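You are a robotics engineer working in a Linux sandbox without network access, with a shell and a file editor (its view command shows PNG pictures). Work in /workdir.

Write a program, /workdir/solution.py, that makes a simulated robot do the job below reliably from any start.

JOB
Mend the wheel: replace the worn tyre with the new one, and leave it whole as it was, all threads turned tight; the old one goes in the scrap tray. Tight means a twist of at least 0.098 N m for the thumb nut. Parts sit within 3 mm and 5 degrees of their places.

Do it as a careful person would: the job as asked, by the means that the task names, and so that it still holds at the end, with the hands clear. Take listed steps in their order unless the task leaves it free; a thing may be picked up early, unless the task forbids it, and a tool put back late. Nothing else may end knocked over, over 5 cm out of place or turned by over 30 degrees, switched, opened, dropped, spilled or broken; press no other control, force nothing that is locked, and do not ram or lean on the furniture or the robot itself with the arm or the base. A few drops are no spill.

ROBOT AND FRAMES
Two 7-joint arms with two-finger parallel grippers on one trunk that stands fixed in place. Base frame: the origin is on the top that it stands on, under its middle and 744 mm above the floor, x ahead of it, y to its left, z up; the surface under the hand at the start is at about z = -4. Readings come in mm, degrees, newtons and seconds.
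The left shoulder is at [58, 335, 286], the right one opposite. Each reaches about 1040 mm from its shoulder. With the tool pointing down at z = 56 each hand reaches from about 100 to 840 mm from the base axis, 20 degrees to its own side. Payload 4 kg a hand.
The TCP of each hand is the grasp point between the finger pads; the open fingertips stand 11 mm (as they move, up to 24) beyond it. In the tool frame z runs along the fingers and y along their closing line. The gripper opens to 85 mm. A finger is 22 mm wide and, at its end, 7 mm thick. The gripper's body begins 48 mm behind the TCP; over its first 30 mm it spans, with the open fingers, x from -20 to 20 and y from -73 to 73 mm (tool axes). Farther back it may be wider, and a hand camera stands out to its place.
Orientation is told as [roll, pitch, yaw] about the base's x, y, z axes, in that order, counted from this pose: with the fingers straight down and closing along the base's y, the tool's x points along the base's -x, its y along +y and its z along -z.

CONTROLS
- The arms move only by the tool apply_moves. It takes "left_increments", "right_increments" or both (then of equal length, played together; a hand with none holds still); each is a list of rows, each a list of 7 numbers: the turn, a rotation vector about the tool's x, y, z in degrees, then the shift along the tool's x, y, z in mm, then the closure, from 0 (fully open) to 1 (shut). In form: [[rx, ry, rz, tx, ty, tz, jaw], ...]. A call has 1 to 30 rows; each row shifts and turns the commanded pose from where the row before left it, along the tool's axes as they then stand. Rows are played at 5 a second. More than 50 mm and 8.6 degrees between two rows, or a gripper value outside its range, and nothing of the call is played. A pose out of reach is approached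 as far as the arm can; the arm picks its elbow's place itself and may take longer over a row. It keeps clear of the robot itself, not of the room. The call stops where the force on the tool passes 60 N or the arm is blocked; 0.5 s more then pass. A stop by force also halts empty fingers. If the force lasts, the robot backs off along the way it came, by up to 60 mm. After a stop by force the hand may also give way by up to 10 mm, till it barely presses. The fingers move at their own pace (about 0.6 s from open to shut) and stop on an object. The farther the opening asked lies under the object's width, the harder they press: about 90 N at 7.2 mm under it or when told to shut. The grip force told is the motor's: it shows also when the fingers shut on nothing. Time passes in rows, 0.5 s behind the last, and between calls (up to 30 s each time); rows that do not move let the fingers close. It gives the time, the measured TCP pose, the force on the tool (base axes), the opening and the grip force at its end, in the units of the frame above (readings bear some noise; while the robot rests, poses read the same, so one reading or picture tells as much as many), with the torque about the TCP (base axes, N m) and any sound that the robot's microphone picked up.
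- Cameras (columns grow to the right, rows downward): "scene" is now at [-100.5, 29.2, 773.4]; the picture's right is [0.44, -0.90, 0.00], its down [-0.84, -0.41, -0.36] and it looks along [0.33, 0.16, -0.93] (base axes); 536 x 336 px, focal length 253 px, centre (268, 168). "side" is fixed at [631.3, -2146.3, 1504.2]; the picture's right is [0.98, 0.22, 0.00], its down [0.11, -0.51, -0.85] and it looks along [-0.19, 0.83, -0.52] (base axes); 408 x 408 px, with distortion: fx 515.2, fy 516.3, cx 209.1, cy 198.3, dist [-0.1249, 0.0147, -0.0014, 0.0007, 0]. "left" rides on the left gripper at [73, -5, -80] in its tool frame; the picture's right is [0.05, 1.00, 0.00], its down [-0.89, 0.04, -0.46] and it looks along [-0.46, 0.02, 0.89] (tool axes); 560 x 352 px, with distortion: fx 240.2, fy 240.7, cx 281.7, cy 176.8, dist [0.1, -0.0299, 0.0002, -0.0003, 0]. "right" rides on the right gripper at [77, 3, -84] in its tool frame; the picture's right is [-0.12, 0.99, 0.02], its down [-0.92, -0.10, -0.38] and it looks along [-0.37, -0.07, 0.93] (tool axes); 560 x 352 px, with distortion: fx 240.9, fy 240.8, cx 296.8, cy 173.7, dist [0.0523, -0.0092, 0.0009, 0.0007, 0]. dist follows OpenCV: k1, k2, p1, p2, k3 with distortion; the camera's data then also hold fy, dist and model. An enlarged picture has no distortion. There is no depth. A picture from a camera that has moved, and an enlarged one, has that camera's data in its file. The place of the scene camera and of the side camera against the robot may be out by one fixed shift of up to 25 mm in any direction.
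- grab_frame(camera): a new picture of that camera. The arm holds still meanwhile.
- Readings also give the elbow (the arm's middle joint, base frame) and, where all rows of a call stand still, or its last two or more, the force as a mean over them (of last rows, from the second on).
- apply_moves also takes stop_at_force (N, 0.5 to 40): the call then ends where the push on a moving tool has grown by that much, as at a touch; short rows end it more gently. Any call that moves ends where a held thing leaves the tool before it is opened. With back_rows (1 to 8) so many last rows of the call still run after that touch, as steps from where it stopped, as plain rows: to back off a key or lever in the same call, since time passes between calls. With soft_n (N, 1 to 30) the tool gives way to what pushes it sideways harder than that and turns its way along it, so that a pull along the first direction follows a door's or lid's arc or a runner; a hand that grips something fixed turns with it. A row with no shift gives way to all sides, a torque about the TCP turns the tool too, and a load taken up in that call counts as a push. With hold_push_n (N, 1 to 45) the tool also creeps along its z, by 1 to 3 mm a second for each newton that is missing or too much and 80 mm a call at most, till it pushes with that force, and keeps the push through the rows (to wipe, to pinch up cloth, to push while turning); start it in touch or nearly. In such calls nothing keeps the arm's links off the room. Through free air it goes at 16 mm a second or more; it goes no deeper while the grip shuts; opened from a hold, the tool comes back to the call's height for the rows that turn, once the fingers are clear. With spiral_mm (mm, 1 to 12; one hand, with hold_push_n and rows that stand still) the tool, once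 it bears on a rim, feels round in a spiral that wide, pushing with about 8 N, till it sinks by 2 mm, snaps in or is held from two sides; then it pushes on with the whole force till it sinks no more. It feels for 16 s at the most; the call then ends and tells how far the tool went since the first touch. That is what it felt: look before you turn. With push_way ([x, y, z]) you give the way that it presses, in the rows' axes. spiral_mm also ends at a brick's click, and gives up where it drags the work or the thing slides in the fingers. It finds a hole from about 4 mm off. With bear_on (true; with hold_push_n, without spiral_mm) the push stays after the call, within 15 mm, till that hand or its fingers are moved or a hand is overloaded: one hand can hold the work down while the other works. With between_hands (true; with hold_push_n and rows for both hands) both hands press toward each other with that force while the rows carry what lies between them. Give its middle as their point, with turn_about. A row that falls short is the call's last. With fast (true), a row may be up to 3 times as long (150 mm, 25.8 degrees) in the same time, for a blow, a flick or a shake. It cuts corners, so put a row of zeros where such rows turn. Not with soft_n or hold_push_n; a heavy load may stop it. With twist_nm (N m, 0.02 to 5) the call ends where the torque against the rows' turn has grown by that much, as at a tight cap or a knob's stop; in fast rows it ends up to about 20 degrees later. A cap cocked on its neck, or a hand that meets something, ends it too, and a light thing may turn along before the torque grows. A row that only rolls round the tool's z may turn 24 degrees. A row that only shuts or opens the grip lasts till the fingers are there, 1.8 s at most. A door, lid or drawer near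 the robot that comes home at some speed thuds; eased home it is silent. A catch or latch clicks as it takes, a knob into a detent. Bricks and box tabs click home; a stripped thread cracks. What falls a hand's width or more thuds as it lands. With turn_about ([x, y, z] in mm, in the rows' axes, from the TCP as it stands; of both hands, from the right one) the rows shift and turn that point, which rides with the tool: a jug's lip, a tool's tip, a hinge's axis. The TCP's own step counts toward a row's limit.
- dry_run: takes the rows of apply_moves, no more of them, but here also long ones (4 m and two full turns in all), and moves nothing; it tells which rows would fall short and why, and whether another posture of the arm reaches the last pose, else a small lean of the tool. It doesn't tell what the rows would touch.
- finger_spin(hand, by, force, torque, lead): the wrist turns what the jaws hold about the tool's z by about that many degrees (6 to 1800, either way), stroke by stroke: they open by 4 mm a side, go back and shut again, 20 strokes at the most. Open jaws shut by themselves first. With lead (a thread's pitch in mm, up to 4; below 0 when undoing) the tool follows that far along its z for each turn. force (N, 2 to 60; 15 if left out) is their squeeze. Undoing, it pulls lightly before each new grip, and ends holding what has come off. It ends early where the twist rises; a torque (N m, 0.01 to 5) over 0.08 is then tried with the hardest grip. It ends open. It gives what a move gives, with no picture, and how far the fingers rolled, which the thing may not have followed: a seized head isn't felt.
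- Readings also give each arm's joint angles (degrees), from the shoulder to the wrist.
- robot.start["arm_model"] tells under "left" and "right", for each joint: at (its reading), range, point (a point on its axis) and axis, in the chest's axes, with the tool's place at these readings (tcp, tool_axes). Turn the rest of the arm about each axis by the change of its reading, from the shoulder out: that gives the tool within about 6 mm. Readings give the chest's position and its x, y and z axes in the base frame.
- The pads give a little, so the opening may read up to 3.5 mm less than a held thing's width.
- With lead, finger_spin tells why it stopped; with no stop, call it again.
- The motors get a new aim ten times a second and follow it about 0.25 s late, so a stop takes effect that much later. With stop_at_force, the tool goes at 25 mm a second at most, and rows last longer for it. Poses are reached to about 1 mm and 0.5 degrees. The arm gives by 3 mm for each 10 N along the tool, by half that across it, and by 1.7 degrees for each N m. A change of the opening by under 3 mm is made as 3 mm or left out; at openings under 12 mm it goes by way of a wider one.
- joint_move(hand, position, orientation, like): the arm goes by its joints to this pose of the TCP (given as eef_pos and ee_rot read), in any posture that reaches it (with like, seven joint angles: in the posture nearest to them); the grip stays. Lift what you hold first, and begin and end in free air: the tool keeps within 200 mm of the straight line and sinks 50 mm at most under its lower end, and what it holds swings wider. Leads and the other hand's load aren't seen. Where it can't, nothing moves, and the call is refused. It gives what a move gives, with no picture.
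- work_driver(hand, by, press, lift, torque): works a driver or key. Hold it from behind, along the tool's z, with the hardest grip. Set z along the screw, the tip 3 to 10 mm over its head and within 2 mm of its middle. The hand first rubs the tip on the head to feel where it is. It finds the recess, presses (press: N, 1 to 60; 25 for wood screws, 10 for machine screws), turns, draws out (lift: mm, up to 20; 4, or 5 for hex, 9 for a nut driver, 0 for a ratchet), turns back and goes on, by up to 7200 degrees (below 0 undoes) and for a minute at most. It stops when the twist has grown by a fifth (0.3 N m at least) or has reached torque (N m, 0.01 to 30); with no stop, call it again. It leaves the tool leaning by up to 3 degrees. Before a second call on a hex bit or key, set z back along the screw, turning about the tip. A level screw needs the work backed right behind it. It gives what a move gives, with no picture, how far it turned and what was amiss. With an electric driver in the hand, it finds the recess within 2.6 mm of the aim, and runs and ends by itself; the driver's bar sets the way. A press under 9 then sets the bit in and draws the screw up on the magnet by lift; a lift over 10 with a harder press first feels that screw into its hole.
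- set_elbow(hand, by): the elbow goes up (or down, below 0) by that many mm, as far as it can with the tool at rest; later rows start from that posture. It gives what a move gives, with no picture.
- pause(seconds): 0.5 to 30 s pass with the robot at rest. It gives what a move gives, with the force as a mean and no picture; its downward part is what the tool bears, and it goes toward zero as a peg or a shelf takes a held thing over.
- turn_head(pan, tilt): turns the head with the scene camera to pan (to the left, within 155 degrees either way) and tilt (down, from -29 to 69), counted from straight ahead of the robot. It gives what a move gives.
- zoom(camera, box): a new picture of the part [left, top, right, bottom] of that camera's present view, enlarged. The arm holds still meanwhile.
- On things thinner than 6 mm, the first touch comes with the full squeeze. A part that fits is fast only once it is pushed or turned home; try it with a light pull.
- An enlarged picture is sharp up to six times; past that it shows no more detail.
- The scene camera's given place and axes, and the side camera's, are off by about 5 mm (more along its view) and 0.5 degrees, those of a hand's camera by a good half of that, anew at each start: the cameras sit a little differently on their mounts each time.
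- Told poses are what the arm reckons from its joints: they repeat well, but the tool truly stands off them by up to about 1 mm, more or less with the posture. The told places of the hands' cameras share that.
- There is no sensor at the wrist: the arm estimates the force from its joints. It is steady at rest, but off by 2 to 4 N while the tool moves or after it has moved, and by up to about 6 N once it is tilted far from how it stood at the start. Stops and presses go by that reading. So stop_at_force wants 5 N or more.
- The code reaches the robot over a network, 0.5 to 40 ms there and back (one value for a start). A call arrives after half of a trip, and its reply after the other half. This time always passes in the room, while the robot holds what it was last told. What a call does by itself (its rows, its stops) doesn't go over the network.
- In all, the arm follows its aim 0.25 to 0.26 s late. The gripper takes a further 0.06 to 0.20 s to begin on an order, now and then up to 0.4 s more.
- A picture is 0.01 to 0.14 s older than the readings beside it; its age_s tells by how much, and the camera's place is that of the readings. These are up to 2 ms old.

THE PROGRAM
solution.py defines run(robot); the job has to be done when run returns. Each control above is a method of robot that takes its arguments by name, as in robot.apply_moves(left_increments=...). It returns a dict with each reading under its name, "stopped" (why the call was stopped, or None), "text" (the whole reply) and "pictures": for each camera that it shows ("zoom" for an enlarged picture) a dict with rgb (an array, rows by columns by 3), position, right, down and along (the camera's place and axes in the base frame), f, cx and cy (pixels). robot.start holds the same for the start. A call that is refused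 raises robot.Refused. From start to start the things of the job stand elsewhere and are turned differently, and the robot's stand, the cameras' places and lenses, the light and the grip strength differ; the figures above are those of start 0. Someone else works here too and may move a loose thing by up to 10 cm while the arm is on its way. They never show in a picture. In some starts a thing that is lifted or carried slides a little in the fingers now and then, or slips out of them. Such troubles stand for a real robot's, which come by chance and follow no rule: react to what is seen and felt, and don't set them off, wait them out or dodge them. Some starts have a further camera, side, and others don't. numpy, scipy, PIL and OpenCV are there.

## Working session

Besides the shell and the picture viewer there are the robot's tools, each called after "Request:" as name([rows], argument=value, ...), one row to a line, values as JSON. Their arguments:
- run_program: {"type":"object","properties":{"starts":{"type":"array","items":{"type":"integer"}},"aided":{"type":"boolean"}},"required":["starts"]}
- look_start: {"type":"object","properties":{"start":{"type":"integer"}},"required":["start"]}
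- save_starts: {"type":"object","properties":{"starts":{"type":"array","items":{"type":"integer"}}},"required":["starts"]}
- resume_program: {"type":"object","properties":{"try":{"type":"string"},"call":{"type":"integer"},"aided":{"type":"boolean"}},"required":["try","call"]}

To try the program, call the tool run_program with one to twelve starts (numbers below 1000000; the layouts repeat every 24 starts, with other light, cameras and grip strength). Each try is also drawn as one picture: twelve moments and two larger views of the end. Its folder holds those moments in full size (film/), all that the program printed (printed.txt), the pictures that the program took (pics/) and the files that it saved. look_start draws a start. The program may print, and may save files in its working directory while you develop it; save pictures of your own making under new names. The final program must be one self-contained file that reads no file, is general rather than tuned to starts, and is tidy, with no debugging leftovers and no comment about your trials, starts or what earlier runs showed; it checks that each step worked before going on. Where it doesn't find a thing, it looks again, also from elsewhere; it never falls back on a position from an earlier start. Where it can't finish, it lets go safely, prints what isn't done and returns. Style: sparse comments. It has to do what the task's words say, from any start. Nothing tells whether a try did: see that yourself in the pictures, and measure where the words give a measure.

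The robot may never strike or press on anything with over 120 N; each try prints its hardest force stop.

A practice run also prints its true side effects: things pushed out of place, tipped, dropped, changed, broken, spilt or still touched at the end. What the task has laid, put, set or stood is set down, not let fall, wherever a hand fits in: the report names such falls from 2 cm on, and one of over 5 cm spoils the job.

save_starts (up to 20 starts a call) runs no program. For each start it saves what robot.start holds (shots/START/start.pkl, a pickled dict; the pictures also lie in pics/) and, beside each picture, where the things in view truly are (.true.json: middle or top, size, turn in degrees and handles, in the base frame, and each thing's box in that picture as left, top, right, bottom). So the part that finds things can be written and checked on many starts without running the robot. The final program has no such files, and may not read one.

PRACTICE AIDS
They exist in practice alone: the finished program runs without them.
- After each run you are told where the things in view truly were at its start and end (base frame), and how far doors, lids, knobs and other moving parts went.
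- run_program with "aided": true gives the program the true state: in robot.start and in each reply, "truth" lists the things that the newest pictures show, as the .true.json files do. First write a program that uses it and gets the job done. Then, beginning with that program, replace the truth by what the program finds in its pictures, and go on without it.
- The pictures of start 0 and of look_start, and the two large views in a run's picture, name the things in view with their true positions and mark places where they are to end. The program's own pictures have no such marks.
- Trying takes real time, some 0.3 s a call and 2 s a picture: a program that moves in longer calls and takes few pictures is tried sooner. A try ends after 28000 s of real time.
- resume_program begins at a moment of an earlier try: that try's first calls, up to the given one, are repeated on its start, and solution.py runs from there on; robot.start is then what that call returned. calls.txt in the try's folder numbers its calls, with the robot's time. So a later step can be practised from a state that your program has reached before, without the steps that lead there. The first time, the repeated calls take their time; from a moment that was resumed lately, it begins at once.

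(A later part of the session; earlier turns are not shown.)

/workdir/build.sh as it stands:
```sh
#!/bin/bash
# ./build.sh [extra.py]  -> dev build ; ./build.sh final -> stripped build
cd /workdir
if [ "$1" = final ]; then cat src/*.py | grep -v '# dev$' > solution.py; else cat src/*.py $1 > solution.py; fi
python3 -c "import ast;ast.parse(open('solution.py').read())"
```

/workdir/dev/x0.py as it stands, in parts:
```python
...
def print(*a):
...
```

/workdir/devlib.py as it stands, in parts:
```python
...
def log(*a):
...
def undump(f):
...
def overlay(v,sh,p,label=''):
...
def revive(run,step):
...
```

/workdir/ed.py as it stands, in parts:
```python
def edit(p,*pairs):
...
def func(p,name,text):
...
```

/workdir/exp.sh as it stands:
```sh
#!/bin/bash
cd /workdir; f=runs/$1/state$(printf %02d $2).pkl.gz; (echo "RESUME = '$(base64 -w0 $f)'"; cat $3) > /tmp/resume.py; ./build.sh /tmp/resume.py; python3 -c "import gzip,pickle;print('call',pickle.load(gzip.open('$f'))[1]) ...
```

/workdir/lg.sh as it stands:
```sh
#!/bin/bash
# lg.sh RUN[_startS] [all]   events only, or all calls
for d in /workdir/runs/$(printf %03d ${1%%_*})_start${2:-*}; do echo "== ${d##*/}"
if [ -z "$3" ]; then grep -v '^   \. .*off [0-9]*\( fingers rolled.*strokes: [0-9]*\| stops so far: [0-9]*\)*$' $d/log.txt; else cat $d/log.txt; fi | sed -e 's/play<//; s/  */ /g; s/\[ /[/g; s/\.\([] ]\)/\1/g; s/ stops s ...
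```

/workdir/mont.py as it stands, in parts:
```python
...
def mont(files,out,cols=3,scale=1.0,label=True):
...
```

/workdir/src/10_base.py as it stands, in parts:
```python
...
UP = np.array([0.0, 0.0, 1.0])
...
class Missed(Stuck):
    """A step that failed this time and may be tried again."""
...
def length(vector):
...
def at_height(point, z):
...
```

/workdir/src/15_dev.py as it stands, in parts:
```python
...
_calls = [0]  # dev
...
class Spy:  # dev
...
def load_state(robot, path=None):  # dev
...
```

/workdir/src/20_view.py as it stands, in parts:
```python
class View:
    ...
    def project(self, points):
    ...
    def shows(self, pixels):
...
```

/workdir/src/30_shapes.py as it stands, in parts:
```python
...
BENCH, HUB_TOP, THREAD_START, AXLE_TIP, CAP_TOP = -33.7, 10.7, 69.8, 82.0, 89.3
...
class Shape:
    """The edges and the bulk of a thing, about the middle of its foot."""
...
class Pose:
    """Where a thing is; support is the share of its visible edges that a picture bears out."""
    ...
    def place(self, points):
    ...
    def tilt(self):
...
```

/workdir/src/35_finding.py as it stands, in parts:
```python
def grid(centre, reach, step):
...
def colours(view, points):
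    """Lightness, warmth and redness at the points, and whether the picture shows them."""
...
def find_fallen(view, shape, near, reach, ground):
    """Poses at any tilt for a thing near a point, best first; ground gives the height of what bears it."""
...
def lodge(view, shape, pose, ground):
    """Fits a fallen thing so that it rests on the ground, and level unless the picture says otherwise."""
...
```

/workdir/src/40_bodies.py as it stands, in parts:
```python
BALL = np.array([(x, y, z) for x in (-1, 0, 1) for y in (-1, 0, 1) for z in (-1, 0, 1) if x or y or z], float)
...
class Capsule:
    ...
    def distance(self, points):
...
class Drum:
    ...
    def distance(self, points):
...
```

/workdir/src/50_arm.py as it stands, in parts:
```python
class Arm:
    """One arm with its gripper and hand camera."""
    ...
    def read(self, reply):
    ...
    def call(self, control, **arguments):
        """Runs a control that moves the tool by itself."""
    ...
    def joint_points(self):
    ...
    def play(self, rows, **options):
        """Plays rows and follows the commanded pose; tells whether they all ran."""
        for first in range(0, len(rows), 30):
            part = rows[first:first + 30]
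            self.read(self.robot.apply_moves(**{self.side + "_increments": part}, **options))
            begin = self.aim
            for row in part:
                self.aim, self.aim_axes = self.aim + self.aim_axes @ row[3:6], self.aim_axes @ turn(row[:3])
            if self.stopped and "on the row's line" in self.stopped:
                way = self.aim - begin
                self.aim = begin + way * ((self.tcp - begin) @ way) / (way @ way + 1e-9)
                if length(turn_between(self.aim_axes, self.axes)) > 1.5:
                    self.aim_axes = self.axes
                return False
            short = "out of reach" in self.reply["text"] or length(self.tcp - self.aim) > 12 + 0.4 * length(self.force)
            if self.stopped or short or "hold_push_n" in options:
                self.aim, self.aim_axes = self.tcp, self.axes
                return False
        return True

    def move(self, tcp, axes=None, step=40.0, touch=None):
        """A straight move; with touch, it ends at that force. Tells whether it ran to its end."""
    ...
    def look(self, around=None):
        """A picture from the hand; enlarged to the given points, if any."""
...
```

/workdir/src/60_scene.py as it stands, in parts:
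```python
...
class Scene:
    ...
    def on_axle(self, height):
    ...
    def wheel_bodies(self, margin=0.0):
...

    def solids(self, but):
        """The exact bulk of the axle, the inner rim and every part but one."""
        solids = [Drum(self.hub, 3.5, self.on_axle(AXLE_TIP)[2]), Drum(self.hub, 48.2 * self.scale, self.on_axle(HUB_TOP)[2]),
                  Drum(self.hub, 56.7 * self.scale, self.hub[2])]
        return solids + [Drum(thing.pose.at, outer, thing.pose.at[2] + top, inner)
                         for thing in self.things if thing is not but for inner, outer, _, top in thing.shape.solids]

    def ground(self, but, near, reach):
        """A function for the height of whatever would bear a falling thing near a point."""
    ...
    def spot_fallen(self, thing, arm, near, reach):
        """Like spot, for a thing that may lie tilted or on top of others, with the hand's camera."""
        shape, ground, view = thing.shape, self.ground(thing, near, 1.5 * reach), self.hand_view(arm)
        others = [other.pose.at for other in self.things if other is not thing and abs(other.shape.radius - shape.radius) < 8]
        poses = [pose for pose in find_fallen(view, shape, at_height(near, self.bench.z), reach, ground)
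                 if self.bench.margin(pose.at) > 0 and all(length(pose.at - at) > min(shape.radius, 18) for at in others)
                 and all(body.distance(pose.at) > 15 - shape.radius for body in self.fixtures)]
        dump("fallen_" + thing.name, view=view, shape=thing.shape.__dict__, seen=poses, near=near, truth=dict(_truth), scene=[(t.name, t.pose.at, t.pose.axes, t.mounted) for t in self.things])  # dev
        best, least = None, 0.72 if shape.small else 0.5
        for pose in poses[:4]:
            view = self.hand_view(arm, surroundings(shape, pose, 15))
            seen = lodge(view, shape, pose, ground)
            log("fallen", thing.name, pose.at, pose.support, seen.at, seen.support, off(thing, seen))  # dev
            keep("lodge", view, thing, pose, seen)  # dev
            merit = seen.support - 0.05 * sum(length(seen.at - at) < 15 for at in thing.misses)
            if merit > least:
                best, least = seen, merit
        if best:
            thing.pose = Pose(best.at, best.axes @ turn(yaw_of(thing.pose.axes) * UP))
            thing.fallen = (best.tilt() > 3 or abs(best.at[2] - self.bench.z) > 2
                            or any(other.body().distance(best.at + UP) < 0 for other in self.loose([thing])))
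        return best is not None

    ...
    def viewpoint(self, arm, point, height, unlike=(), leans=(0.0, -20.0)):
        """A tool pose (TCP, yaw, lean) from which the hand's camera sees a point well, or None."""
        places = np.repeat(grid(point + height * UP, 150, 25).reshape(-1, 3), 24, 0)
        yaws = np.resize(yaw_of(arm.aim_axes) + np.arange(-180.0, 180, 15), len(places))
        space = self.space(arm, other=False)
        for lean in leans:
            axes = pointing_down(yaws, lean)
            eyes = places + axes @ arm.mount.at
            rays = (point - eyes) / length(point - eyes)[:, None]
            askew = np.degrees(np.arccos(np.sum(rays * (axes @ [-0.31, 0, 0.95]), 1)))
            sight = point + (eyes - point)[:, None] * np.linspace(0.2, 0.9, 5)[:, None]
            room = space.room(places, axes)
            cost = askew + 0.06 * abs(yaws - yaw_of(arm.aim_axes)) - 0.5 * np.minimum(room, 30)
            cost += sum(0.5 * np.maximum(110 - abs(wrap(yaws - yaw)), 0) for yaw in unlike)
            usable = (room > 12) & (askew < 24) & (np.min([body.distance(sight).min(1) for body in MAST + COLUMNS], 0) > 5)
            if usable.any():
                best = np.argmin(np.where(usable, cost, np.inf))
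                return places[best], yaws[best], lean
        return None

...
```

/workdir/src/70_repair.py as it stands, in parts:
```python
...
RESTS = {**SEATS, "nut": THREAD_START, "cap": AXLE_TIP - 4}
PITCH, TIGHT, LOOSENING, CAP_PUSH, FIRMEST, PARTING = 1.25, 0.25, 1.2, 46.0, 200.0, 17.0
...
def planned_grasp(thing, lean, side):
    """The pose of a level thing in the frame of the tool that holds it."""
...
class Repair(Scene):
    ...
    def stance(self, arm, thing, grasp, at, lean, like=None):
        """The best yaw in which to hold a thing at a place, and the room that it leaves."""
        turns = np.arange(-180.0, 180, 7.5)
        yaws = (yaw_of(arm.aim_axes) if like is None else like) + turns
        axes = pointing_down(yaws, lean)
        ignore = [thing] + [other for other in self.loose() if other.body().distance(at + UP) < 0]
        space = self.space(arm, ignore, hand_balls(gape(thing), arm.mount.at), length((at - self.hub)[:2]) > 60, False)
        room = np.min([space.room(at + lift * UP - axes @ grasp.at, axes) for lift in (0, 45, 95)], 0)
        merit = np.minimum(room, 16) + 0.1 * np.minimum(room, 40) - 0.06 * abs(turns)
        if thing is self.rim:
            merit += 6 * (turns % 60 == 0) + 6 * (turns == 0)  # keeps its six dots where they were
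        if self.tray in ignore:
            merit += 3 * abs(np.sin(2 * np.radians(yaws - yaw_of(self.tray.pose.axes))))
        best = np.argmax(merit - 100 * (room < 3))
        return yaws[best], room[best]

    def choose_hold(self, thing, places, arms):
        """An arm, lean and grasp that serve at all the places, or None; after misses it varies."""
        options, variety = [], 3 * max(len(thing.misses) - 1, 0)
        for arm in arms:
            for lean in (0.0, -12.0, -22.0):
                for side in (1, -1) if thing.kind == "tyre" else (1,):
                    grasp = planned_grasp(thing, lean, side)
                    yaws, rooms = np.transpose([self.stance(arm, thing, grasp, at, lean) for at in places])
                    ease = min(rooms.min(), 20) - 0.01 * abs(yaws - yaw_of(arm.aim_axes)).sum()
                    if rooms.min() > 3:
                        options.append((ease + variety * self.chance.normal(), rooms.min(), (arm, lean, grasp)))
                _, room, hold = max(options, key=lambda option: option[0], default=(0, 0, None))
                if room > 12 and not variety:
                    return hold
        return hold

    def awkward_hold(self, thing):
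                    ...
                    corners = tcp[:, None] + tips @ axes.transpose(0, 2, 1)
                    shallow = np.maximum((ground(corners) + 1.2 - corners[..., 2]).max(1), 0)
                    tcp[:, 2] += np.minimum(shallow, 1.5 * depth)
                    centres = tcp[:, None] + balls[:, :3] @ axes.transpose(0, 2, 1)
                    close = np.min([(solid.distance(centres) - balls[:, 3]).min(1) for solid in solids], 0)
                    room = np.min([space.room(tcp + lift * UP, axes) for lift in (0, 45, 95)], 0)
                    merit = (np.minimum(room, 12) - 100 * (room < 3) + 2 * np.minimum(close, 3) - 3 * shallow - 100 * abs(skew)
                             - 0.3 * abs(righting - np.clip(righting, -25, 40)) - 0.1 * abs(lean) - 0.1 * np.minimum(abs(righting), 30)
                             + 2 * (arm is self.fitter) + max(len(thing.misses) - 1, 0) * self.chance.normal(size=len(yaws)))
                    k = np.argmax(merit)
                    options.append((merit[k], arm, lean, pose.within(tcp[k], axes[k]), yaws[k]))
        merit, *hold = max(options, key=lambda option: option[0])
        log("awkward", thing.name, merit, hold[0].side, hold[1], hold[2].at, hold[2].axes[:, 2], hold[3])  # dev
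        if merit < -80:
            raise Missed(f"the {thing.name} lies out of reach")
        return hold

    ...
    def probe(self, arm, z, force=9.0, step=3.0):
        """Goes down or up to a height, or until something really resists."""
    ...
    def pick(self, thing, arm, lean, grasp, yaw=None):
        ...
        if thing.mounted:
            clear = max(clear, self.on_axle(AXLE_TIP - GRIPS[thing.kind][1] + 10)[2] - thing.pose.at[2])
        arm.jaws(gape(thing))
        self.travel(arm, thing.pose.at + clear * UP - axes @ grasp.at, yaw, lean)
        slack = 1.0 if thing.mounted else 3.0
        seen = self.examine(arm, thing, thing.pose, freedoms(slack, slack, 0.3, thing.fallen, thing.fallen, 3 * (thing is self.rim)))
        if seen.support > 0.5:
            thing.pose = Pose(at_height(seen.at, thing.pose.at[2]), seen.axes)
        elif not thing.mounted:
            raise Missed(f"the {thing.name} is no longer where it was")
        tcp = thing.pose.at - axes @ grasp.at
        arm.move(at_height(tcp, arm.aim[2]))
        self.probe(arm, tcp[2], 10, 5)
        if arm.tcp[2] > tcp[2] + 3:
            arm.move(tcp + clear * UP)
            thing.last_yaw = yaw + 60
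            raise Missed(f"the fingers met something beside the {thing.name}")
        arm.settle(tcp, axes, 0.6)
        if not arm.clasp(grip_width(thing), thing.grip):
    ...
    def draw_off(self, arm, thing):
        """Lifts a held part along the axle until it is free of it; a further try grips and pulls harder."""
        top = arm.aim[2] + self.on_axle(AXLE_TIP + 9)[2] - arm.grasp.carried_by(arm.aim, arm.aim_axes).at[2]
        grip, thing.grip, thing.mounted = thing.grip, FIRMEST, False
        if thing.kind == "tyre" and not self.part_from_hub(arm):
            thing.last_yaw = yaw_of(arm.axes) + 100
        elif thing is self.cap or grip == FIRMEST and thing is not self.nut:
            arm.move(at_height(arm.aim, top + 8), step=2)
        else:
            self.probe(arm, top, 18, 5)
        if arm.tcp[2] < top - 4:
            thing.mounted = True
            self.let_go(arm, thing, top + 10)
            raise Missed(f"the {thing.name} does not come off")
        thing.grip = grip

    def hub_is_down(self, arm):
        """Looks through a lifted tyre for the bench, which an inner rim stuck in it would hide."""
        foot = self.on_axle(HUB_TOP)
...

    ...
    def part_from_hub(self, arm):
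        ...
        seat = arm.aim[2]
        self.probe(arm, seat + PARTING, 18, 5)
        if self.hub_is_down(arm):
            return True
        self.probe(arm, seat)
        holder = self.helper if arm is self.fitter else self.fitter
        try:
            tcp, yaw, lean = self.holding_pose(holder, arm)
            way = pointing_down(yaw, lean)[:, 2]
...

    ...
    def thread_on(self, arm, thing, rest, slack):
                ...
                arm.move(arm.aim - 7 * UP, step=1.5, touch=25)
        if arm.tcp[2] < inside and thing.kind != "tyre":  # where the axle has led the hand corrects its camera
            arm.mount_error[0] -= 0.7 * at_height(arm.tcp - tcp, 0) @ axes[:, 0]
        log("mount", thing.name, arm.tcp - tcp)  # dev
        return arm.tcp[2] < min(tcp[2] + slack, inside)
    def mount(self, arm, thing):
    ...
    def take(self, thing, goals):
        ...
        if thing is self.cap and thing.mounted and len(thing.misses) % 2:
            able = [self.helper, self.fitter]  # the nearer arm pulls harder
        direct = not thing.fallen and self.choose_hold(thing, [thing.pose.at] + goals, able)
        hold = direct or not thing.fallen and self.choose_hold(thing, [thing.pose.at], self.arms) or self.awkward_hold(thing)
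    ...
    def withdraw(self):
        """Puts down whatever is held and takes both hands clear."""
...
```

```bash
cd /workdir && cat > /tmp/e.py <<'E'
from ed import *
edit(70, '''        if arm.tcp[2] < inside and thing.kind != "tyre":  # where the axle has led the hand corrects its camera
            arm.mount_error[0] -= 0.7 * at_height(arm.tcp - tcp, 0) @ axes[:, 0]
''', '',
'''        merit = np.minimum(room, 16) + 0.1 * np.minimum(room, 40) - 0.06 * abs(turns)
''', '''        blind = self.screened(at, at + axes @ (arm.mount.at - grasp.at))
        merit = np.minimum(room, 16) + 0.1 * np.minimum(room, 40) - 0.06 * abs(turns) - 15 * blind
''',
'''            for lean in (0.0, -12.0, -22.0):
                for side in (1, -1) if thing.kind''', '''            for lean in (0.0, -12.0, -22.0) + (12.0, 22.0) * (thing is self.cap):
                for side in (1, -1) if thing.kind''',
'''                             + 2 * (arm is self.fitter) + max(len(thing.misses) - 1, 0) * self.chance.normal(size=len(yaws)))
''', '''                             + 2 * (arm is self.fitter) - 8 * self.screened(pose.at, tcp + axes @ arm.mount.at)
                             + max(len(thing.misses) - 1, 0) * self.chance.normal(size=len(yaws)))
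''',
'''        elif not thing.mounted:
            raise Missed(f"the {thing.name} is no longer where it was")
''', '''        elif not (thing.mounted or self.screened(thing.pose.at, arm.tcp + axes @ arm.mount.at)):
            raise Missed(f"the {thing.name} is no longer where it was")
''',
'''        elif thing is self.cap or grip == FIRMEST and thing is not self.nut:
            arm.move(at_height(arm.aim, top + 8), step=2)
''', '''        elif thing is self.cap and grip == FIRMEST and self.wall.distance(arm.joint_points()[3]) > 280:
            arm.call("set_elbow", by=-100)  # leaves the shoulder more strength for the pull
            arm.move(at_height(arm.aim, top + 24), step=2)
        elif thing is self.cap or grip == FIRMEST and thing is not self.nut:
            arm.move(at_height(arm.aim, top + 8), step=2)
''',
'''        self.probe(arm, seat + PARTING, 18, 5)
        if self.hub_is_down(arm):
            return True
        self.probe(arm, seat)
''', '''        if self.comes_alone(arm, seat):
            return True
''',
'''        if self.hub_is_down(arm):
            return True
        self.probe(arm, seat)
        return False
''', '''        return self.comes_alone(arm, seat)
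''')
func(70, 'hub_is_down', '''
    def comes_alone(self, arm, seat):
        """Lifts a tyre and looks through it for the bench; lowers it again if the inner rim is stuck in it."""
        foot = self.on_axle(HUB_TOP)
        for lift in (PARTING, PARTING + 7):
            self.probe(arm, seat + lift, 18, 5)
            view, raised = arm.look(foot + 45 * BALL), grid(foot + (lift - 1) * UP, 45, 1.0)
            brim = raised + (view.eye - raised) * 15 / (view.eye[2] - raised[..., 2:])
            inside = np.maximum(length((raised - foot)[..., :2]), length((brim - foot)[..., :2])) < 44.5 * self.scale
            warmth = colours(view, raised)[0][inside & view.shows(view.project(raised)), 1]
            log("hub gap", len(warmth), np.ptp(np.percentile(warmth, (30, 98))) / self.bench.warmth)  # dev
            if len(warmth) < 200 or np.ptp(np.percentile(warmth, (30, 98))) > 0.4 * self.bench.warmth:
                return True
        self.probe(arm, seat)
        return False
''')
edit(60, '''    def solids(self, but):
''', '''    def screened(self, point, eyes):
        """Tells for each eye whether the wheel is in its way to a point."""
        wheel = self.wheel_bodies()[0]
        sight = point + (eyes - point)[..., None, :] * np.linspace(0, 0.6, 20)[:, None]
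        return wheel.distance(sight).min(-1) < min(wheel.distance(point) - 2, 8)

    def solids(self, but):
''',
'''- 0.5 * np.minimum(room, 30)
''', '''- 0.5 * np.minimum(room, 30) + 40 * self.screened(point, eyes)
''')
edit(50, '12 + 0.4 * length', '12 + 0.8 * length')
E
PYTHONPATH=. python3 /tmp/e.py && cat > t30.py <<'E'
from devlib import *
for run in ('048_start3003','048_start3009','048_start3010','048_start3001','048_start3008','044_start2033'):
    Arm.barriers=[]
    R=revive(run,1)
    for arm in (R.helper,R.fitter):
        print(run,arm.side,[(lean,np.round(R.stance(arm,R.cap,planned_grasp(R.cap,lean,1),R.cap.pose.at,lean))) for lean in (0,-12,-22,12,22)])
    print(R.wall.distance(R.fitter.joint_points()[3]))
E
python3 t30.py | sed 's/array//g'; sed -n '/^def find_fallen/,$p' src/35_finding.py
```

```text
048_start3003 left [(0, ([-110.,  -29.])), (-12, ([-200.,    6.])), (-22, ([-170.,    6.])), (12, ([-125.,    3.])), (22, ([-118.,    6.]))]
048_start3003 right [(0, ([145.,  32.])), (-12, ([152.,  45.])), (-22, ([152.,  46.])), (12, ([220.,  16.])), (22, ([212.,  17.]))]
436.66751438975405
048_start3009 right [(0, ([120., -35.])), (-12, ([225.,   6.])), (-22, ([188.,   6.])), (12, ([23., -3.])), (22, ([150.,   6.]))]
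048_start3009 left [(0, ([-133.,   28.])), (-12, ([-140.,   42.])), (-22, ([-140.,   43.])), (12, ([-208.,    8.])), (22, ([-275.,   19.]))]
498.2583953721037
048_start3010 left [(0, ([-120.,   -5.])), (-12, ([-180.,    6.])), (-22, ([-232.,   18.])), (12, ([-120.,    6.])), (22, ([-127.,   10.]))]
048_start3010 right [(0, ([160.,  45.])), (-12, ([160.,  52.])), (-22, ([160.,  45.])), (12, ([160.,  34.])), (22, ([160.,  27.]))]
465.9777818177847
048_start3001 left [(0, ([-50., -12.])), (-12, ([10.,  6.])), (-22, ([2., 6.])), (12, ([-50.,   6.])), (22, ([-50.,   8.]))]
048_start3001 right [(0, ([140.,  43.])), (-12, ([140.,  42.])), (-22, ([148.,  41.])), (12, ([140.,  28.])), (22, ([140.,  17.]))]
356.6554201970312
048_start3008 left [(0, ([-120.,  -16.])), (-12, ([-172.,    6.])), (-22, ([-232.,   16.])), (12, ([-120.,    6.])), (22, ([-120.,    6.]))]
048_start3008 right [(0, ([148.,  54.])), (-12, ([148.,  59.])), (-22, ([148.,  45.])), (12, ([148.,  20.])), (22, ([215.,  39.]))]
507.5089179734381
044_start2033 right [(0, ([135., -28.])), (-12, ([217.,   6.])), (-22, ([187.,   6.])), (12, ([30.,  2.])), (22, ([165.,   6.]))]
044_start2033 left [(0, ([-127.,   28.])), (-12, ([-127.,   46.])), (-22, ([-127.,   36.])), (12, ([-202.,   14.])), (22, ([-270.,   18.]))]
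488.8175397335492
def find_fallen(view, shape, near, reach, ground):
    """Poses at any tilt for a thing near a point, best first; ground gives the height of what bears it."""
    rng, slack = np.random.default_rng(0), 1.5 + 0.05 * shape.radius
    maps = np.where(view.open, edge_maps(view, 3 if shape.small else 7), 0.15)
    maps = np.pad(maps, ((0, 0), (1, 1), (1, 1)))
    some = slice(None, None, len(shape.points) // 36)
    tilts = {"cap": (0, 0, 90, 90, 90, 90, 180), "tyre": (0,), "rim": (0,)}.get(shape.kind, (0, 0, 90))

    def scatter(centre, spread):
        angles = rng.choice(tilts, 4000) + rng.choice((0, 8, 22), 4000) * rng.normal(size=4000)
        axes = turn(heading(rng.uniform(0, 360, 4000)) * angles[:, None]).transpose(0, 2, 1)
        at = at_height(centre, 0) + heading(rng.uniform(0, 360, (4000, 1))) * spread * rng.random((4000, 1, 1)) ** 0.7
        hull = at + shape.hull() @ axes
        at[:, 0, 2] = (ground(hull) - hull[..., 2]).max(1)
        flanks = shape.flanks(np.sum((view.eye - at) * axes, -1), 8) @ axes
        pixels = view.project(at + np.hstack([shape.points[some] @ axes, flanks]))
        ways = bearing(view.project(at + np.hstack([(shape.points + shape.tangents)[some] @ axes, flanks + axes[:, 2:]])) - pixels)
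        x, y = np.moveaxis(np.clip(pixels + 1.5, 0, view.size + 1).astype(int), -1, 0)
        return zip(maps[np.round(ways / 22.5).astype(int) % 8, y, x].mean(1), at[:, 0], axes.transpose(0, 2, 1))

    def best_in(areas):
        starts = []
        for _, at, axes in sorted((entry for area in areas for entry in scatter(*area)), key=lambda entry: -entry[0])[:1500]:
            if len(starts) < 20 and all(length(at - pose.at) > 4 * slack or axes[:, 2] @ pose.axes[:, 2] < 0.9 for pose in starts):
                starts.append(Pose(at, axes))
        return ranked(fit(view, shape, pose, freedoms(slack, slack, slack, 7, 7, axes=pose.axes), 500) for pose in starts)

    def ranked(poses):
        return sorted((pose for pose in poses if pose.support > 0.5), key=lambda pose: -pose.support)

    poses = best_in([(near, reach)] * 20 + [(at, 8 + 0.3 * shape.radius) for at, _, _ in patches(view, shape, near, 1.5 * reach)])
    return ranked(poses + best_in([(pose.place(shape.height / 2 * UP), 12) for pose in poses[:5]] * 2))


def lodge(view, shape, pose, ground):
    """Fits a fallen thing so that it rests on the ground, and level unless the picture says otherwise."""
    if pose.tilt() > 90 and shape.kind not in ("cap", "rim"):
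        pose = Pose(pose.place(shape.height * UP), pose.axes * [1, -1, -1])
    level = turn(np.degrees(np.cross(pose.axes[:, 2], UP)) * np.sign(pose.axes[2, 2])) @ pose.axes
    fits = [fit(view, shape, pose, freedoms(2, 2, 2, 5, 5, axes=pose.axes))]
    if abs(pose.axes[2, 2]) > 0.9:
        fits.append(fit(view, shape, Pose(pose.at, level), freedoms(2, 2, 2)))
        fits[1].support += 0.08
    seen = max(fits, key=lambda pose: pose.support)
    hull, ray = seen.place(shape.hull()), seen.at - view.eye
    lift = (ground(hull) - hull[:, 2]).max()
    if abs(lift) < 10:
        seen.at = seen.at + ray * lift / ray[2]
    else:
        seen.support -= 0.1
    return seen


class Bench:
    """The bench top as a map: its edges, its bare wood, and what else stands on it."""

    STEP = 6.0

    def __init__(self, view, wheel):
        self.middle = wheel
        self.lay_out(wheel[2] + BENCH * USUAL_SCALE)
        self.inside = self.bare = abs(length(self.cells - wheel) - 150) < 50
        self.warmth = 1.0
        self.tint(view)
        white, shown = colours(view, wheel + 29 * UP + 49 * heading(np.arange(0.0, 360, 5)))
        self.warmth = max(view.wood[1] - np.percentile(white[shown, 1], 30), 0.25)
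        self.normals = self.offsets = None

    def lay_out(self, z):
        self.z, self.cells = z, grid(at_height(self.middle, z), 1000, self.STEP)

    def tint(self, view):
        """Notes the wood's colour in a picture, as each has a cast of its own."""
        colour, shown = colours(view, self.cells[self.bare])
        if shown.sum() < 30:
            colour, shown = colours(view, self.cells[self.inside])
        colour = colour[shown] if shown.any() else colour
        colour = colour[::len(colour) // 400 + 1]
        alike = length(colour[:, None, 1:] - colour[:, 1:]) < 0.07
        wooden = (colour[:, 1] > 0.28) & (colour[:, 2] < 0.85 * colour[:, 1])
        view.wood = np.median(colour[alike[np.argmax(alike.sum(1) * (0.2 + wooden))]], 0)
        view.wood_warmth = self.warmth
        return view

    def woods(self, view):
        grey, red, shown = paints(view, self.cells)
        return (np.maximum(grey, red) < 0.5) & shown, shown

    def borders(self, view):
        """Where the wood ends in a picture: places, outward bearings and weights."""
        colour, shown = colours(view, self.cells)
        smooth = cv2.GaussianBlur((colour - view.wood) * [1, 2, 4], (0, 0), 1.3)
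        wood = ramp(np.hypot(smooth[..., 1] / self.warmth, 3 * (smooth[..., 2] - 0.9 * smooth[..., 1])), 0.75, 0.35)
        dx, dy = np.gradient(smooth, axis=(0, 1))
        cells = np.argwhere((length(np.hypot(dx, dy)) > 0.015) & ndimage.binary_erosion(shown, iterations=3))
        ways = np.degrees(np.angle(np.sum((dx + 1j * dy)[tuple(cells.T)] ** 2, -1))) / 2
        cells, ways = np.vstack([cells, cells]), np.hstack([ways, ways + 180])
        hop = np.round(2.6 * heading(ways)[:, :2]).astype(int)
        before, beyond = tuple((cells - hop).T), tuple((cells + hop).T)
        weights = wood[before] * (1 - 0.5 * wood[beyond]) * ramp(length(smooth[before] - smooth[beyond]), 0.06, 0.2)
        return np.column_stack([self.cells[tuple(cells.T)] - self.middle, ways, weights])[weights > 0]

    def trace(self, views):
        """Finds the rectangle that the innermost straight borders of the wood form."""
        borders = np.vstack([self.borders(view) for view in views])
        offsets = np.arange(0, 1000, self.STEP)
        feet = np.array([*SHOULDERS.values(), np.zeros(3)]) - self.middle

        def votes(angle):
            alike = borders[abs(wrap(borders[:, 3] - angle)) < 12]
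            counts = np.histogram(alike[:, :3] @ heading(angle), np.append(offsets, 1e3) - 3, weights=alike[:, 4])[0]
            counts = ndimage.gaussian_filter1d(counts, 1) - ndimage.gaussian_filter1d(counts, 6)
            possible = offsets > max((feet @ heading(angle)).max() - 25, 50)
            inner = np.maximum.accumulate(np.append(np.zeros(5), (counts * possible)[:-5]))
            return np.where(possible, counts - 0.8 * inner, -1e6), counts.max()

        def pair(angle, low, high):
            (ahead, a), (behind, b), span = votes(angle), votes(angle + 180), offsets[:, None] + offsets
            total = np.where((span > low) & (span < high), ahead[:, None] + behind, -1e6)
            i, j = np.unravel_index(total.argmax(), total.shape)
            return total[i, j] + a + b, offsets[i], offsets[j]

        fits = [(angle, pair(angle, 690, 790), pair(angle + 90, 1250, 1400)) for angle in np.arange(0.0, 180)]
        angle, across, along = max(fits, key=lambda entry: entry[1][0] + entry[2][0])
        self.normals = heading(angle + np.array([0.0, 180, 90, 270]))
        self.offsets = np.array(across[1:] + along[1:]) + self.normals @ self.middle
        self.inside = self.margin(self.cells) > 0
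        self.bare = self.inside & np.any([self.woods(view)[0] for view in views], 0)

    def margin(self, points):
        return (self.offsets - points @ self.normals.T).min(-1)

    def fixtures(self, views, known):
        """Tall prisms over whatever stands on the bench besides the known bodies, and the wall behind it."""
        wood, other, red = (np.zeros_like(self.inside) for _ in range(3))
        for view in views:
            whole, view.open = view.open, view.open.copy()
            for body in known:
                view.hide(body.corners)
            bare, shown = self.woods(view)
            wood, other, red = wood | bare, other | shown, red | shown & (paints(view, self.cells)[1] > 0.5)
            view.open = whole
        taken = other & ~wood & (self.margin(self.cells) > 25)
        taken = ndimage.binary_closing(taken, iterations=2)
        taken = ndimage.binary_opening(taken, length(grid(0, 5, 1)) < 5) | ndimage.binary_opening(taken & red, iterations=3)
        labels, count = ndimage.label(taken)
        hulls = []
        for label in 1 + np.argsort(-np.bincount(labels.ravel(), minlength=count + 1)[1:]):
            blob = ndimage.binary_dilation(labels == label, iterations=6, mask=other & ~wood & self.inside)
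            hull = cv2.approxPolyDP(cv2.convexHull(np.float32(self.cells[blob][:, :2])), 4, True)[:, 0]
            hulls.append(np.column_stack([hull, np.full(len(hull), self.z)]))
        back = np.argmin((self.offsets - self.normals @ hulls[0].mean(0))[:2]) if hulls else 0
        blocks = [prism(hull, None if k else -self.normals[back]) for k, hull in enumerate(hulls)]
        return blocks, Block([self.normals[back] * (self.offsets[back] - 15)], [-self.normals[back]])


def prism(foot, facing=None):
    """A tall body over an outline; with facing, it leans back from that side as the leaflet does."""
    sides = np.roll(foot, -1, 0) - foot
    normals, top = heading(bearing(sides) - 90), foot + 300 * UP
    slopes = [UP]
    if facing is not None:
        front = normals[np.argmax(length(sides) * (normals @ facing > 0.8))]
        top = top - np.maximum(160 - (foot @ front).max() + foot @ front, 0)[:, None] * front
        slopes.append((300 * front + 160 * UP) / 340)
    return Block(np.vstack([foot, top]), np.vstack([normals, heading(np.arange(0.0, 360, 30)), slopes]))
```

```bash
cd /workdir && cat > /tmp/e.py <<'E'
from ed import *
edit(70, ' + (12.0, 22.0) * (thing is self.cap):', ':',
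'''            able = [self.helper, self.fitter]  # the nearer arm pulls harder
''', '''            able = [self.helper] + able * (len(thing.misses) == 1)  # the nearer arm pulls harder
''',
'elif thing is self.cap and grip == FIRMEST and self.wall', 'elif thing is self.cap and grip == FIRMEST and arm is self.fitter and self.wall')
E
PYTHONPATH=. python3 /tmp/e.py; cat t27.py; ls runs/043_start2033/*lodge_axle* | wc -l; cat > t31.py <<'E'
from devlib import *
import time
Arm.barriers=[]
R=revive('043_start2033',11)
ims=[]
for f in sorted(glob.glob('runs/043_start2033/d*_lodge_axle_cap.pkl')):
    d=undump(f);v=d['view'];T=d['truth']['axle cap'];sh=Shape('cap',d['shape'].scale)
    p=d['prior']
    if not v.shows(v.project(np.array(T['centre'],float)[None])).all(): continue
    near=np.array(T['centre'],float)+[3,-2,0]
    g=R.ground(R.cap,near,100);t=time.time()
    ps=find_fallen(v,sh,near,10,g)
    if not ps: print(f,'none');continue
    s=lodge(v,sh,ps[0],g)
    print(f[-26:],T['centre'],T.get('tilt'),s.place(sh.height/2*UP).round(1),round(s.tilt()),round(ps[0].support,2),round(s.support,2),round(time.time()-t,1))
    ims.append(overlay(v,sh,s))
    if len(ims)==8: break
mont(ims,'m.png',4,0.55)
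E
python3 t31.py
```

```text
from t23 import *
import time
for f in sorted(glob.glob('runs/04*/d*_fallen_[sa]*.pkl'))[:10]:
    x=undump(f);v=x['view'];sh=x['shape'];c=np.array(x['truth']['axle spacer' if sh.kind=='spacer' else 'axle cap']['centre']);near=x['near']
    r=revive(f.split('/')[1],8)
    for t,(n,at,ax,m) in zip(r.things,x['scene']): t.pose=Pose(at,ax);t.mounted=m
    th=r.spacer if sh.kind=='spacer' else r.cap;t0=time.time()
    P=find_fallen(v,sh,at_height(near,r.bench.z),119,r.ground(th,near,180))
    print(f[5:],round(time.time()-t0,1),*[f"{length(p.place(UP*sh.height/2)-c):.0f}:{p.support:.2f}/{p.tilt():.0f}/{painted(v,sh,p):.1f}" for p in sorted(P,key=lambda p:-p.support)[:7]])
48
3/d0593_lodge_axle_cap.pkl [72.0, -133.0, 71.0] 90 [  72.6 -134.    70.6] 90 0.86 0.87 2.9
3/d0594_lodge_axle_cap.pkl [72.0, -133.0, 71.0] 90 [  72.6 -133.9   70.6] 90 0.85 0.85 3.1
3/d0595_lodge_axle_cap.pkl [72.0, -133.0, 71.0] 90 [  72.6 -134.    70.6] 90 0.86 0.87 3.2
3/d0596_lodge_axle_cap.pkl [72.0, -133.0, 71.0] 90 [  72.6 -134.    70.6] 90 0.88 0.87 3.2
3/d0642_lodge_axle_cap.pkl [72.0, -133.0, 71.0] 90 [  73.6 -133.5   70.7] 90 0.93 0.93 2.9
3/d0645_lodge_axle_cap.pkl [72.0, -133.0, 71.0] 90 [  73.4 -133.7   70.6] 89 0.9 0.93 2.6
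3/d0655_lodge_axle_cap.pkl [72.0, -133.0, 71.0] 90 [  73.8 -133.2   70.6] 90 0.93 0.93 2.4
3/d0656_lodge_axle_cap.pkl [72.0, -133.0, 71.0] 90 [  73.7 -131.9   70.6] 97 0.74 0.66 2.2
```

View /workdir/m.png

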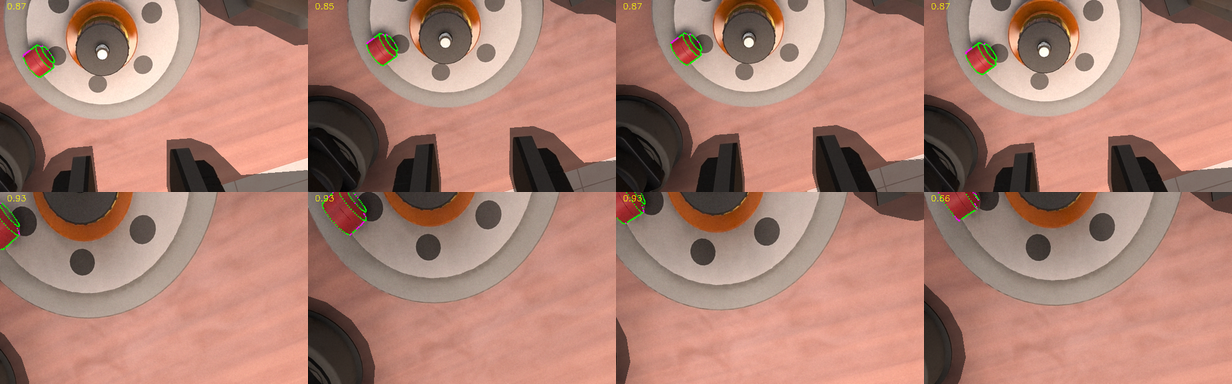

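```bash
cd /workdir && cat > /tmp/e.py <<'E'
from ed import *
edit(60, '''            seen = lodge(view, shape, pose, ground)
''', '''            closer = find_fallen(view, shape, pose.place(shape.height / 2 * UP), 10, ground) if shape.small else []
            seen = max((lodge(view, shape, guess, ground) for guess in [pose] + closer[:1]), key=lambda guess: guess.support)
''')
E
PYTHONPATH=. python3 /tmp/e.py; W=150 ./lg.sh 43 2033 all | grep -B3 -A6 -E "^ *\.? *583 " ; cat > dev/x.py <<'E'
Arm.barriers = []
Shape.small = property(lambda s: s.radius < 30, lambda s, v: None)
def run(robot):
    robot = Spy(robot)
    R, steps = load_state(robot)
    _calls[0] = 583
    r = robot.pause(seconds=0.5)
    for arm in R.arms:
        arm.read(r); arm.aim, arm.aim_axes, arm.width = arm.tcp, arm.axes, arm.opening
    for t in R.things: t.shape = Shape(t.kind, R.scale, R.dots if t is R.rim else None)
    R.cap.pose = Pose(R.on_axle(RESTS["cap"]))
    try:
        for name, step in steps:
            log("STEP", name); step()
        print("done")
    except Stuck as e:
        print(e)
    R.withdraw()
E
./exp.sh 043_start2033 11 dev/x.py
```

```text
mount axle cap [-0.1 -0.9 1.7]
  581 l 1202.8 move<let_go [65.2 -181.2 138.2] -127 F [-0.3 0.3 -1.5] op 19.0 81.8
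  582 l 1203.7 jaws<release [65.2 -181.2 138 ] -127 F [-0.5 0.1 -1.8] op 30.9 0.0
  583 l 1204.6 move<let_go [65.5 -181.7 157.1] -127 F [-0.4 1 -1.6] op 30.9 0.0
examine axle cap [2.1 1.9 0 ] 0.22 ERR[-4.5 -47.8 45.8] tilt 1.0/90
TROUBLE the axle cap is not in its seat
route left [65 -182 167 -127 0] [15 -183 167 -187 0] [15 -183 167 -187 0]
  585 l 1205.5 move [65.6 -181.6 167.1] -127 F [0.2 0.5 -1.9] op 30.9 0.1
  586 l 1207.6 move [15.8 -182.9 167.4] 172 F [1.4 2.2 -1.5] op 30.9 0.1
examine axle cap [-2.7 -1.5 0 ] 0.36 ERR[-9.4 -51.1 42.1] tilt 0.9/90
call 558
```

Request:
resume_program(try="043_start2033", call=583, aided=true)

```text
start 2033: the program ran to its end; ended at 1341 s after 95 calls; force stops 0; side effects: none; picture: runs/054_start2033/film.png
truly, at the start (base frame, mm): new tyre middle [167.0, 109.0, 11.0], turned 79.0 degrees; outer rim middle [66.0, -181.0, 62.0], turned -95.0 degrees; reflector ring middle [66.0, -181.0, 68.0], turned -95.0 degrees; flanged bush middle [66.0, -181.0, 77.0], turned -95.0 degrees; thumb nut middle [66.0, -181.0, 100.0], turned 70.0 degrees; axle cap middle [66.0, -181.0, 113.0], turned -95.0 degrees; worn tyre middle [66.0, -181.0, 45.0], turned -95.0 degrees; oil can middle [432.0, -680.0, 94.0], turned -80.0 degrees; wheel leaflet middle [406.0, -225.0, 136.0], turned -87.0 degrees; scrap tray middle [108.0, -566.0, 11.0], turned -137.0 degrees
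truly, at the end (base frame, mm): new tyre middle [66.0, -181.0, 45.0], turned 139.0 degrees; outer rim middle [66.0, -181.0, 62.0], turned -94.0 degrees; reflector ring middle [65.0, -181.0, 68.0], turned -93.0 degrees; flanged bush middle [66.0, -182.0, 77.0], turned -94.0 degrees; axle spacer middle [66.0, -181.0, 89.0], turned -76.0 degrees; thumb nut middle [66.0, -181.0, 100.0], turned 66.0 degrees; axle cap middle [66.0, -181.0, 113.0], turned -64.0 degrees; worn tyre middle [113.0, -570.0, 15.0], turned -164.0 degrees; scrap tray top [108.0, -566.0, 2.0], turned -137.0 degrees; oil can middle [432.0, -680.0, 94.0], turned -80.0 degrees; scrap tray middle [108.0, -566.0, 11.0], turned -137.0 degrees
done
```

```bash
cd /workdir && ./lg.sh 54 | grep -vE "^route|raise_elbow|TOUCH" | cut -c1-150 | head -40; ./build.sh
```

```text
== 054_start2033
STEP refit the axle cap
examine axle cap [-1.9 0.4 0 ] 0.32 ERR[-8.6 -48.8 42.1] tilt 3.1/90
examine axle cap [0 0.2 0 ] 0.3 ERR[-6.6 -49.4 45.8] tilt 0.2/90
spot axle cap [62.6 -118.9 -4 ] 0.78 ERR[-9.4 14.1 -67.5] tilt 0.0/90
awkward axle cap -214.09 left 12.0 [-3.8 -0 35.7] [0.2 0 -1 ] 90.0
TROUBLE the axle cap lies out of reach
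spot axle cap none
fallen axle cap [71.3 -126.2 71.1] 0.9 [71.2 -126.3 70.9] 0.88 ERR[0.1 -0.7 -0.3] tilt 91.7/90
fallen axle cap [71.4 -126.2 71.8] 0.89 [71.2 -126.3 70.7] 0.81 ERR[0.1 -0.8 -0.5] tilt 91.7/90
fallen axle cap [72.8 -138.1 70.8] 0.81 [71.3 -126.4 71.1] 0.83 ERR[0.2 -0.8 -0.2] tilt 91.9/90
fallen axle cap [72.8 -138.1 70.8] 0.8 [71.2 -126.3 70.9] 0.85 ERR[0.2 -0.7 -0.3] tilt 91.7/90
awkward axle cap -4.6 left 0.0 [-8.8 0.4 17.7] [1 -0 0] 95.0
hold axle cap left 0.0 [-8.8 0.4 17.7] False
examine axle cap [0.2 1 0 ] 0.9 ERR[0.4 0.3 -0.2] tilt 90.7/90
grasp axle cap [-0.6 0.3 -0.5] 0.87 [-0.5 0.4 -0.4] 0.89 ERR[0.5 0.5 -0.5] tilt 50.9/50
set down axle cap [0.1 0.2 2.3] False
fallen axle cap [195.4 -156.4 -2.9] 0.98 [195.3 -156.9 -4 ] 1.07 ERR[0.3 0.1 -2.5] tilt 0.0/0
fallen axle cap [195.8 -156.9 -3.5] 0.97 [195.3 -156.9 -4 ] 1.06 ERR[0.3 0.1 -2.5] tilt 0.0/0
fallen axle cap [198.5 -153.4 -2.8] 0.78 [195.3 -156.9 -4 ] 1.07 ERR[0.3 0.1 -2.5] tilt 0.0/0
fallen axle cap [198.5 -155.5 0.9] 0.71 [195.3 -156.9 -4 ] 1.08 ERR[0.3 0.1 -2.5] tilt 0.0/0
hold axle cap left 0.0 [0 0 26.8] True
examine axle cap [-2.9 -0.4 -0 ] 0.96 ERR[-2.6 -0.3 -2.5] tilt 0.0/0
grasp axle cap [-1.5 0.2 -0 ] 0.92 [-1.4 0.2 -0 ] 0.9 ERR[-2.5 -3.5 -2.1] tilt 0.8/0
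spiral axle cap -2.1
  653 l 1307.1 thread_on<mount [63.1 -184.1 131.6] -117 F [0.6 2.3 1.4] op 19.7 62.4 the left tool went since the first touch: [-2.9, -2.4, -6.5] @5: 
mount axle cap [-2.5 -3 -4.7]
examine axle cap [-0.6 -0.2 0 ] 0.89 ERR[-0.2 -0.8 2.8] tilt 0.5/0
STEP press the axle cap home
  671 l 1327.6 move<touch [65.6 -183.1 144.6] -117 F [0.1 8.8 24.1] op 0.0 71.4 heard: snap
cap proud 0.0 snap
```

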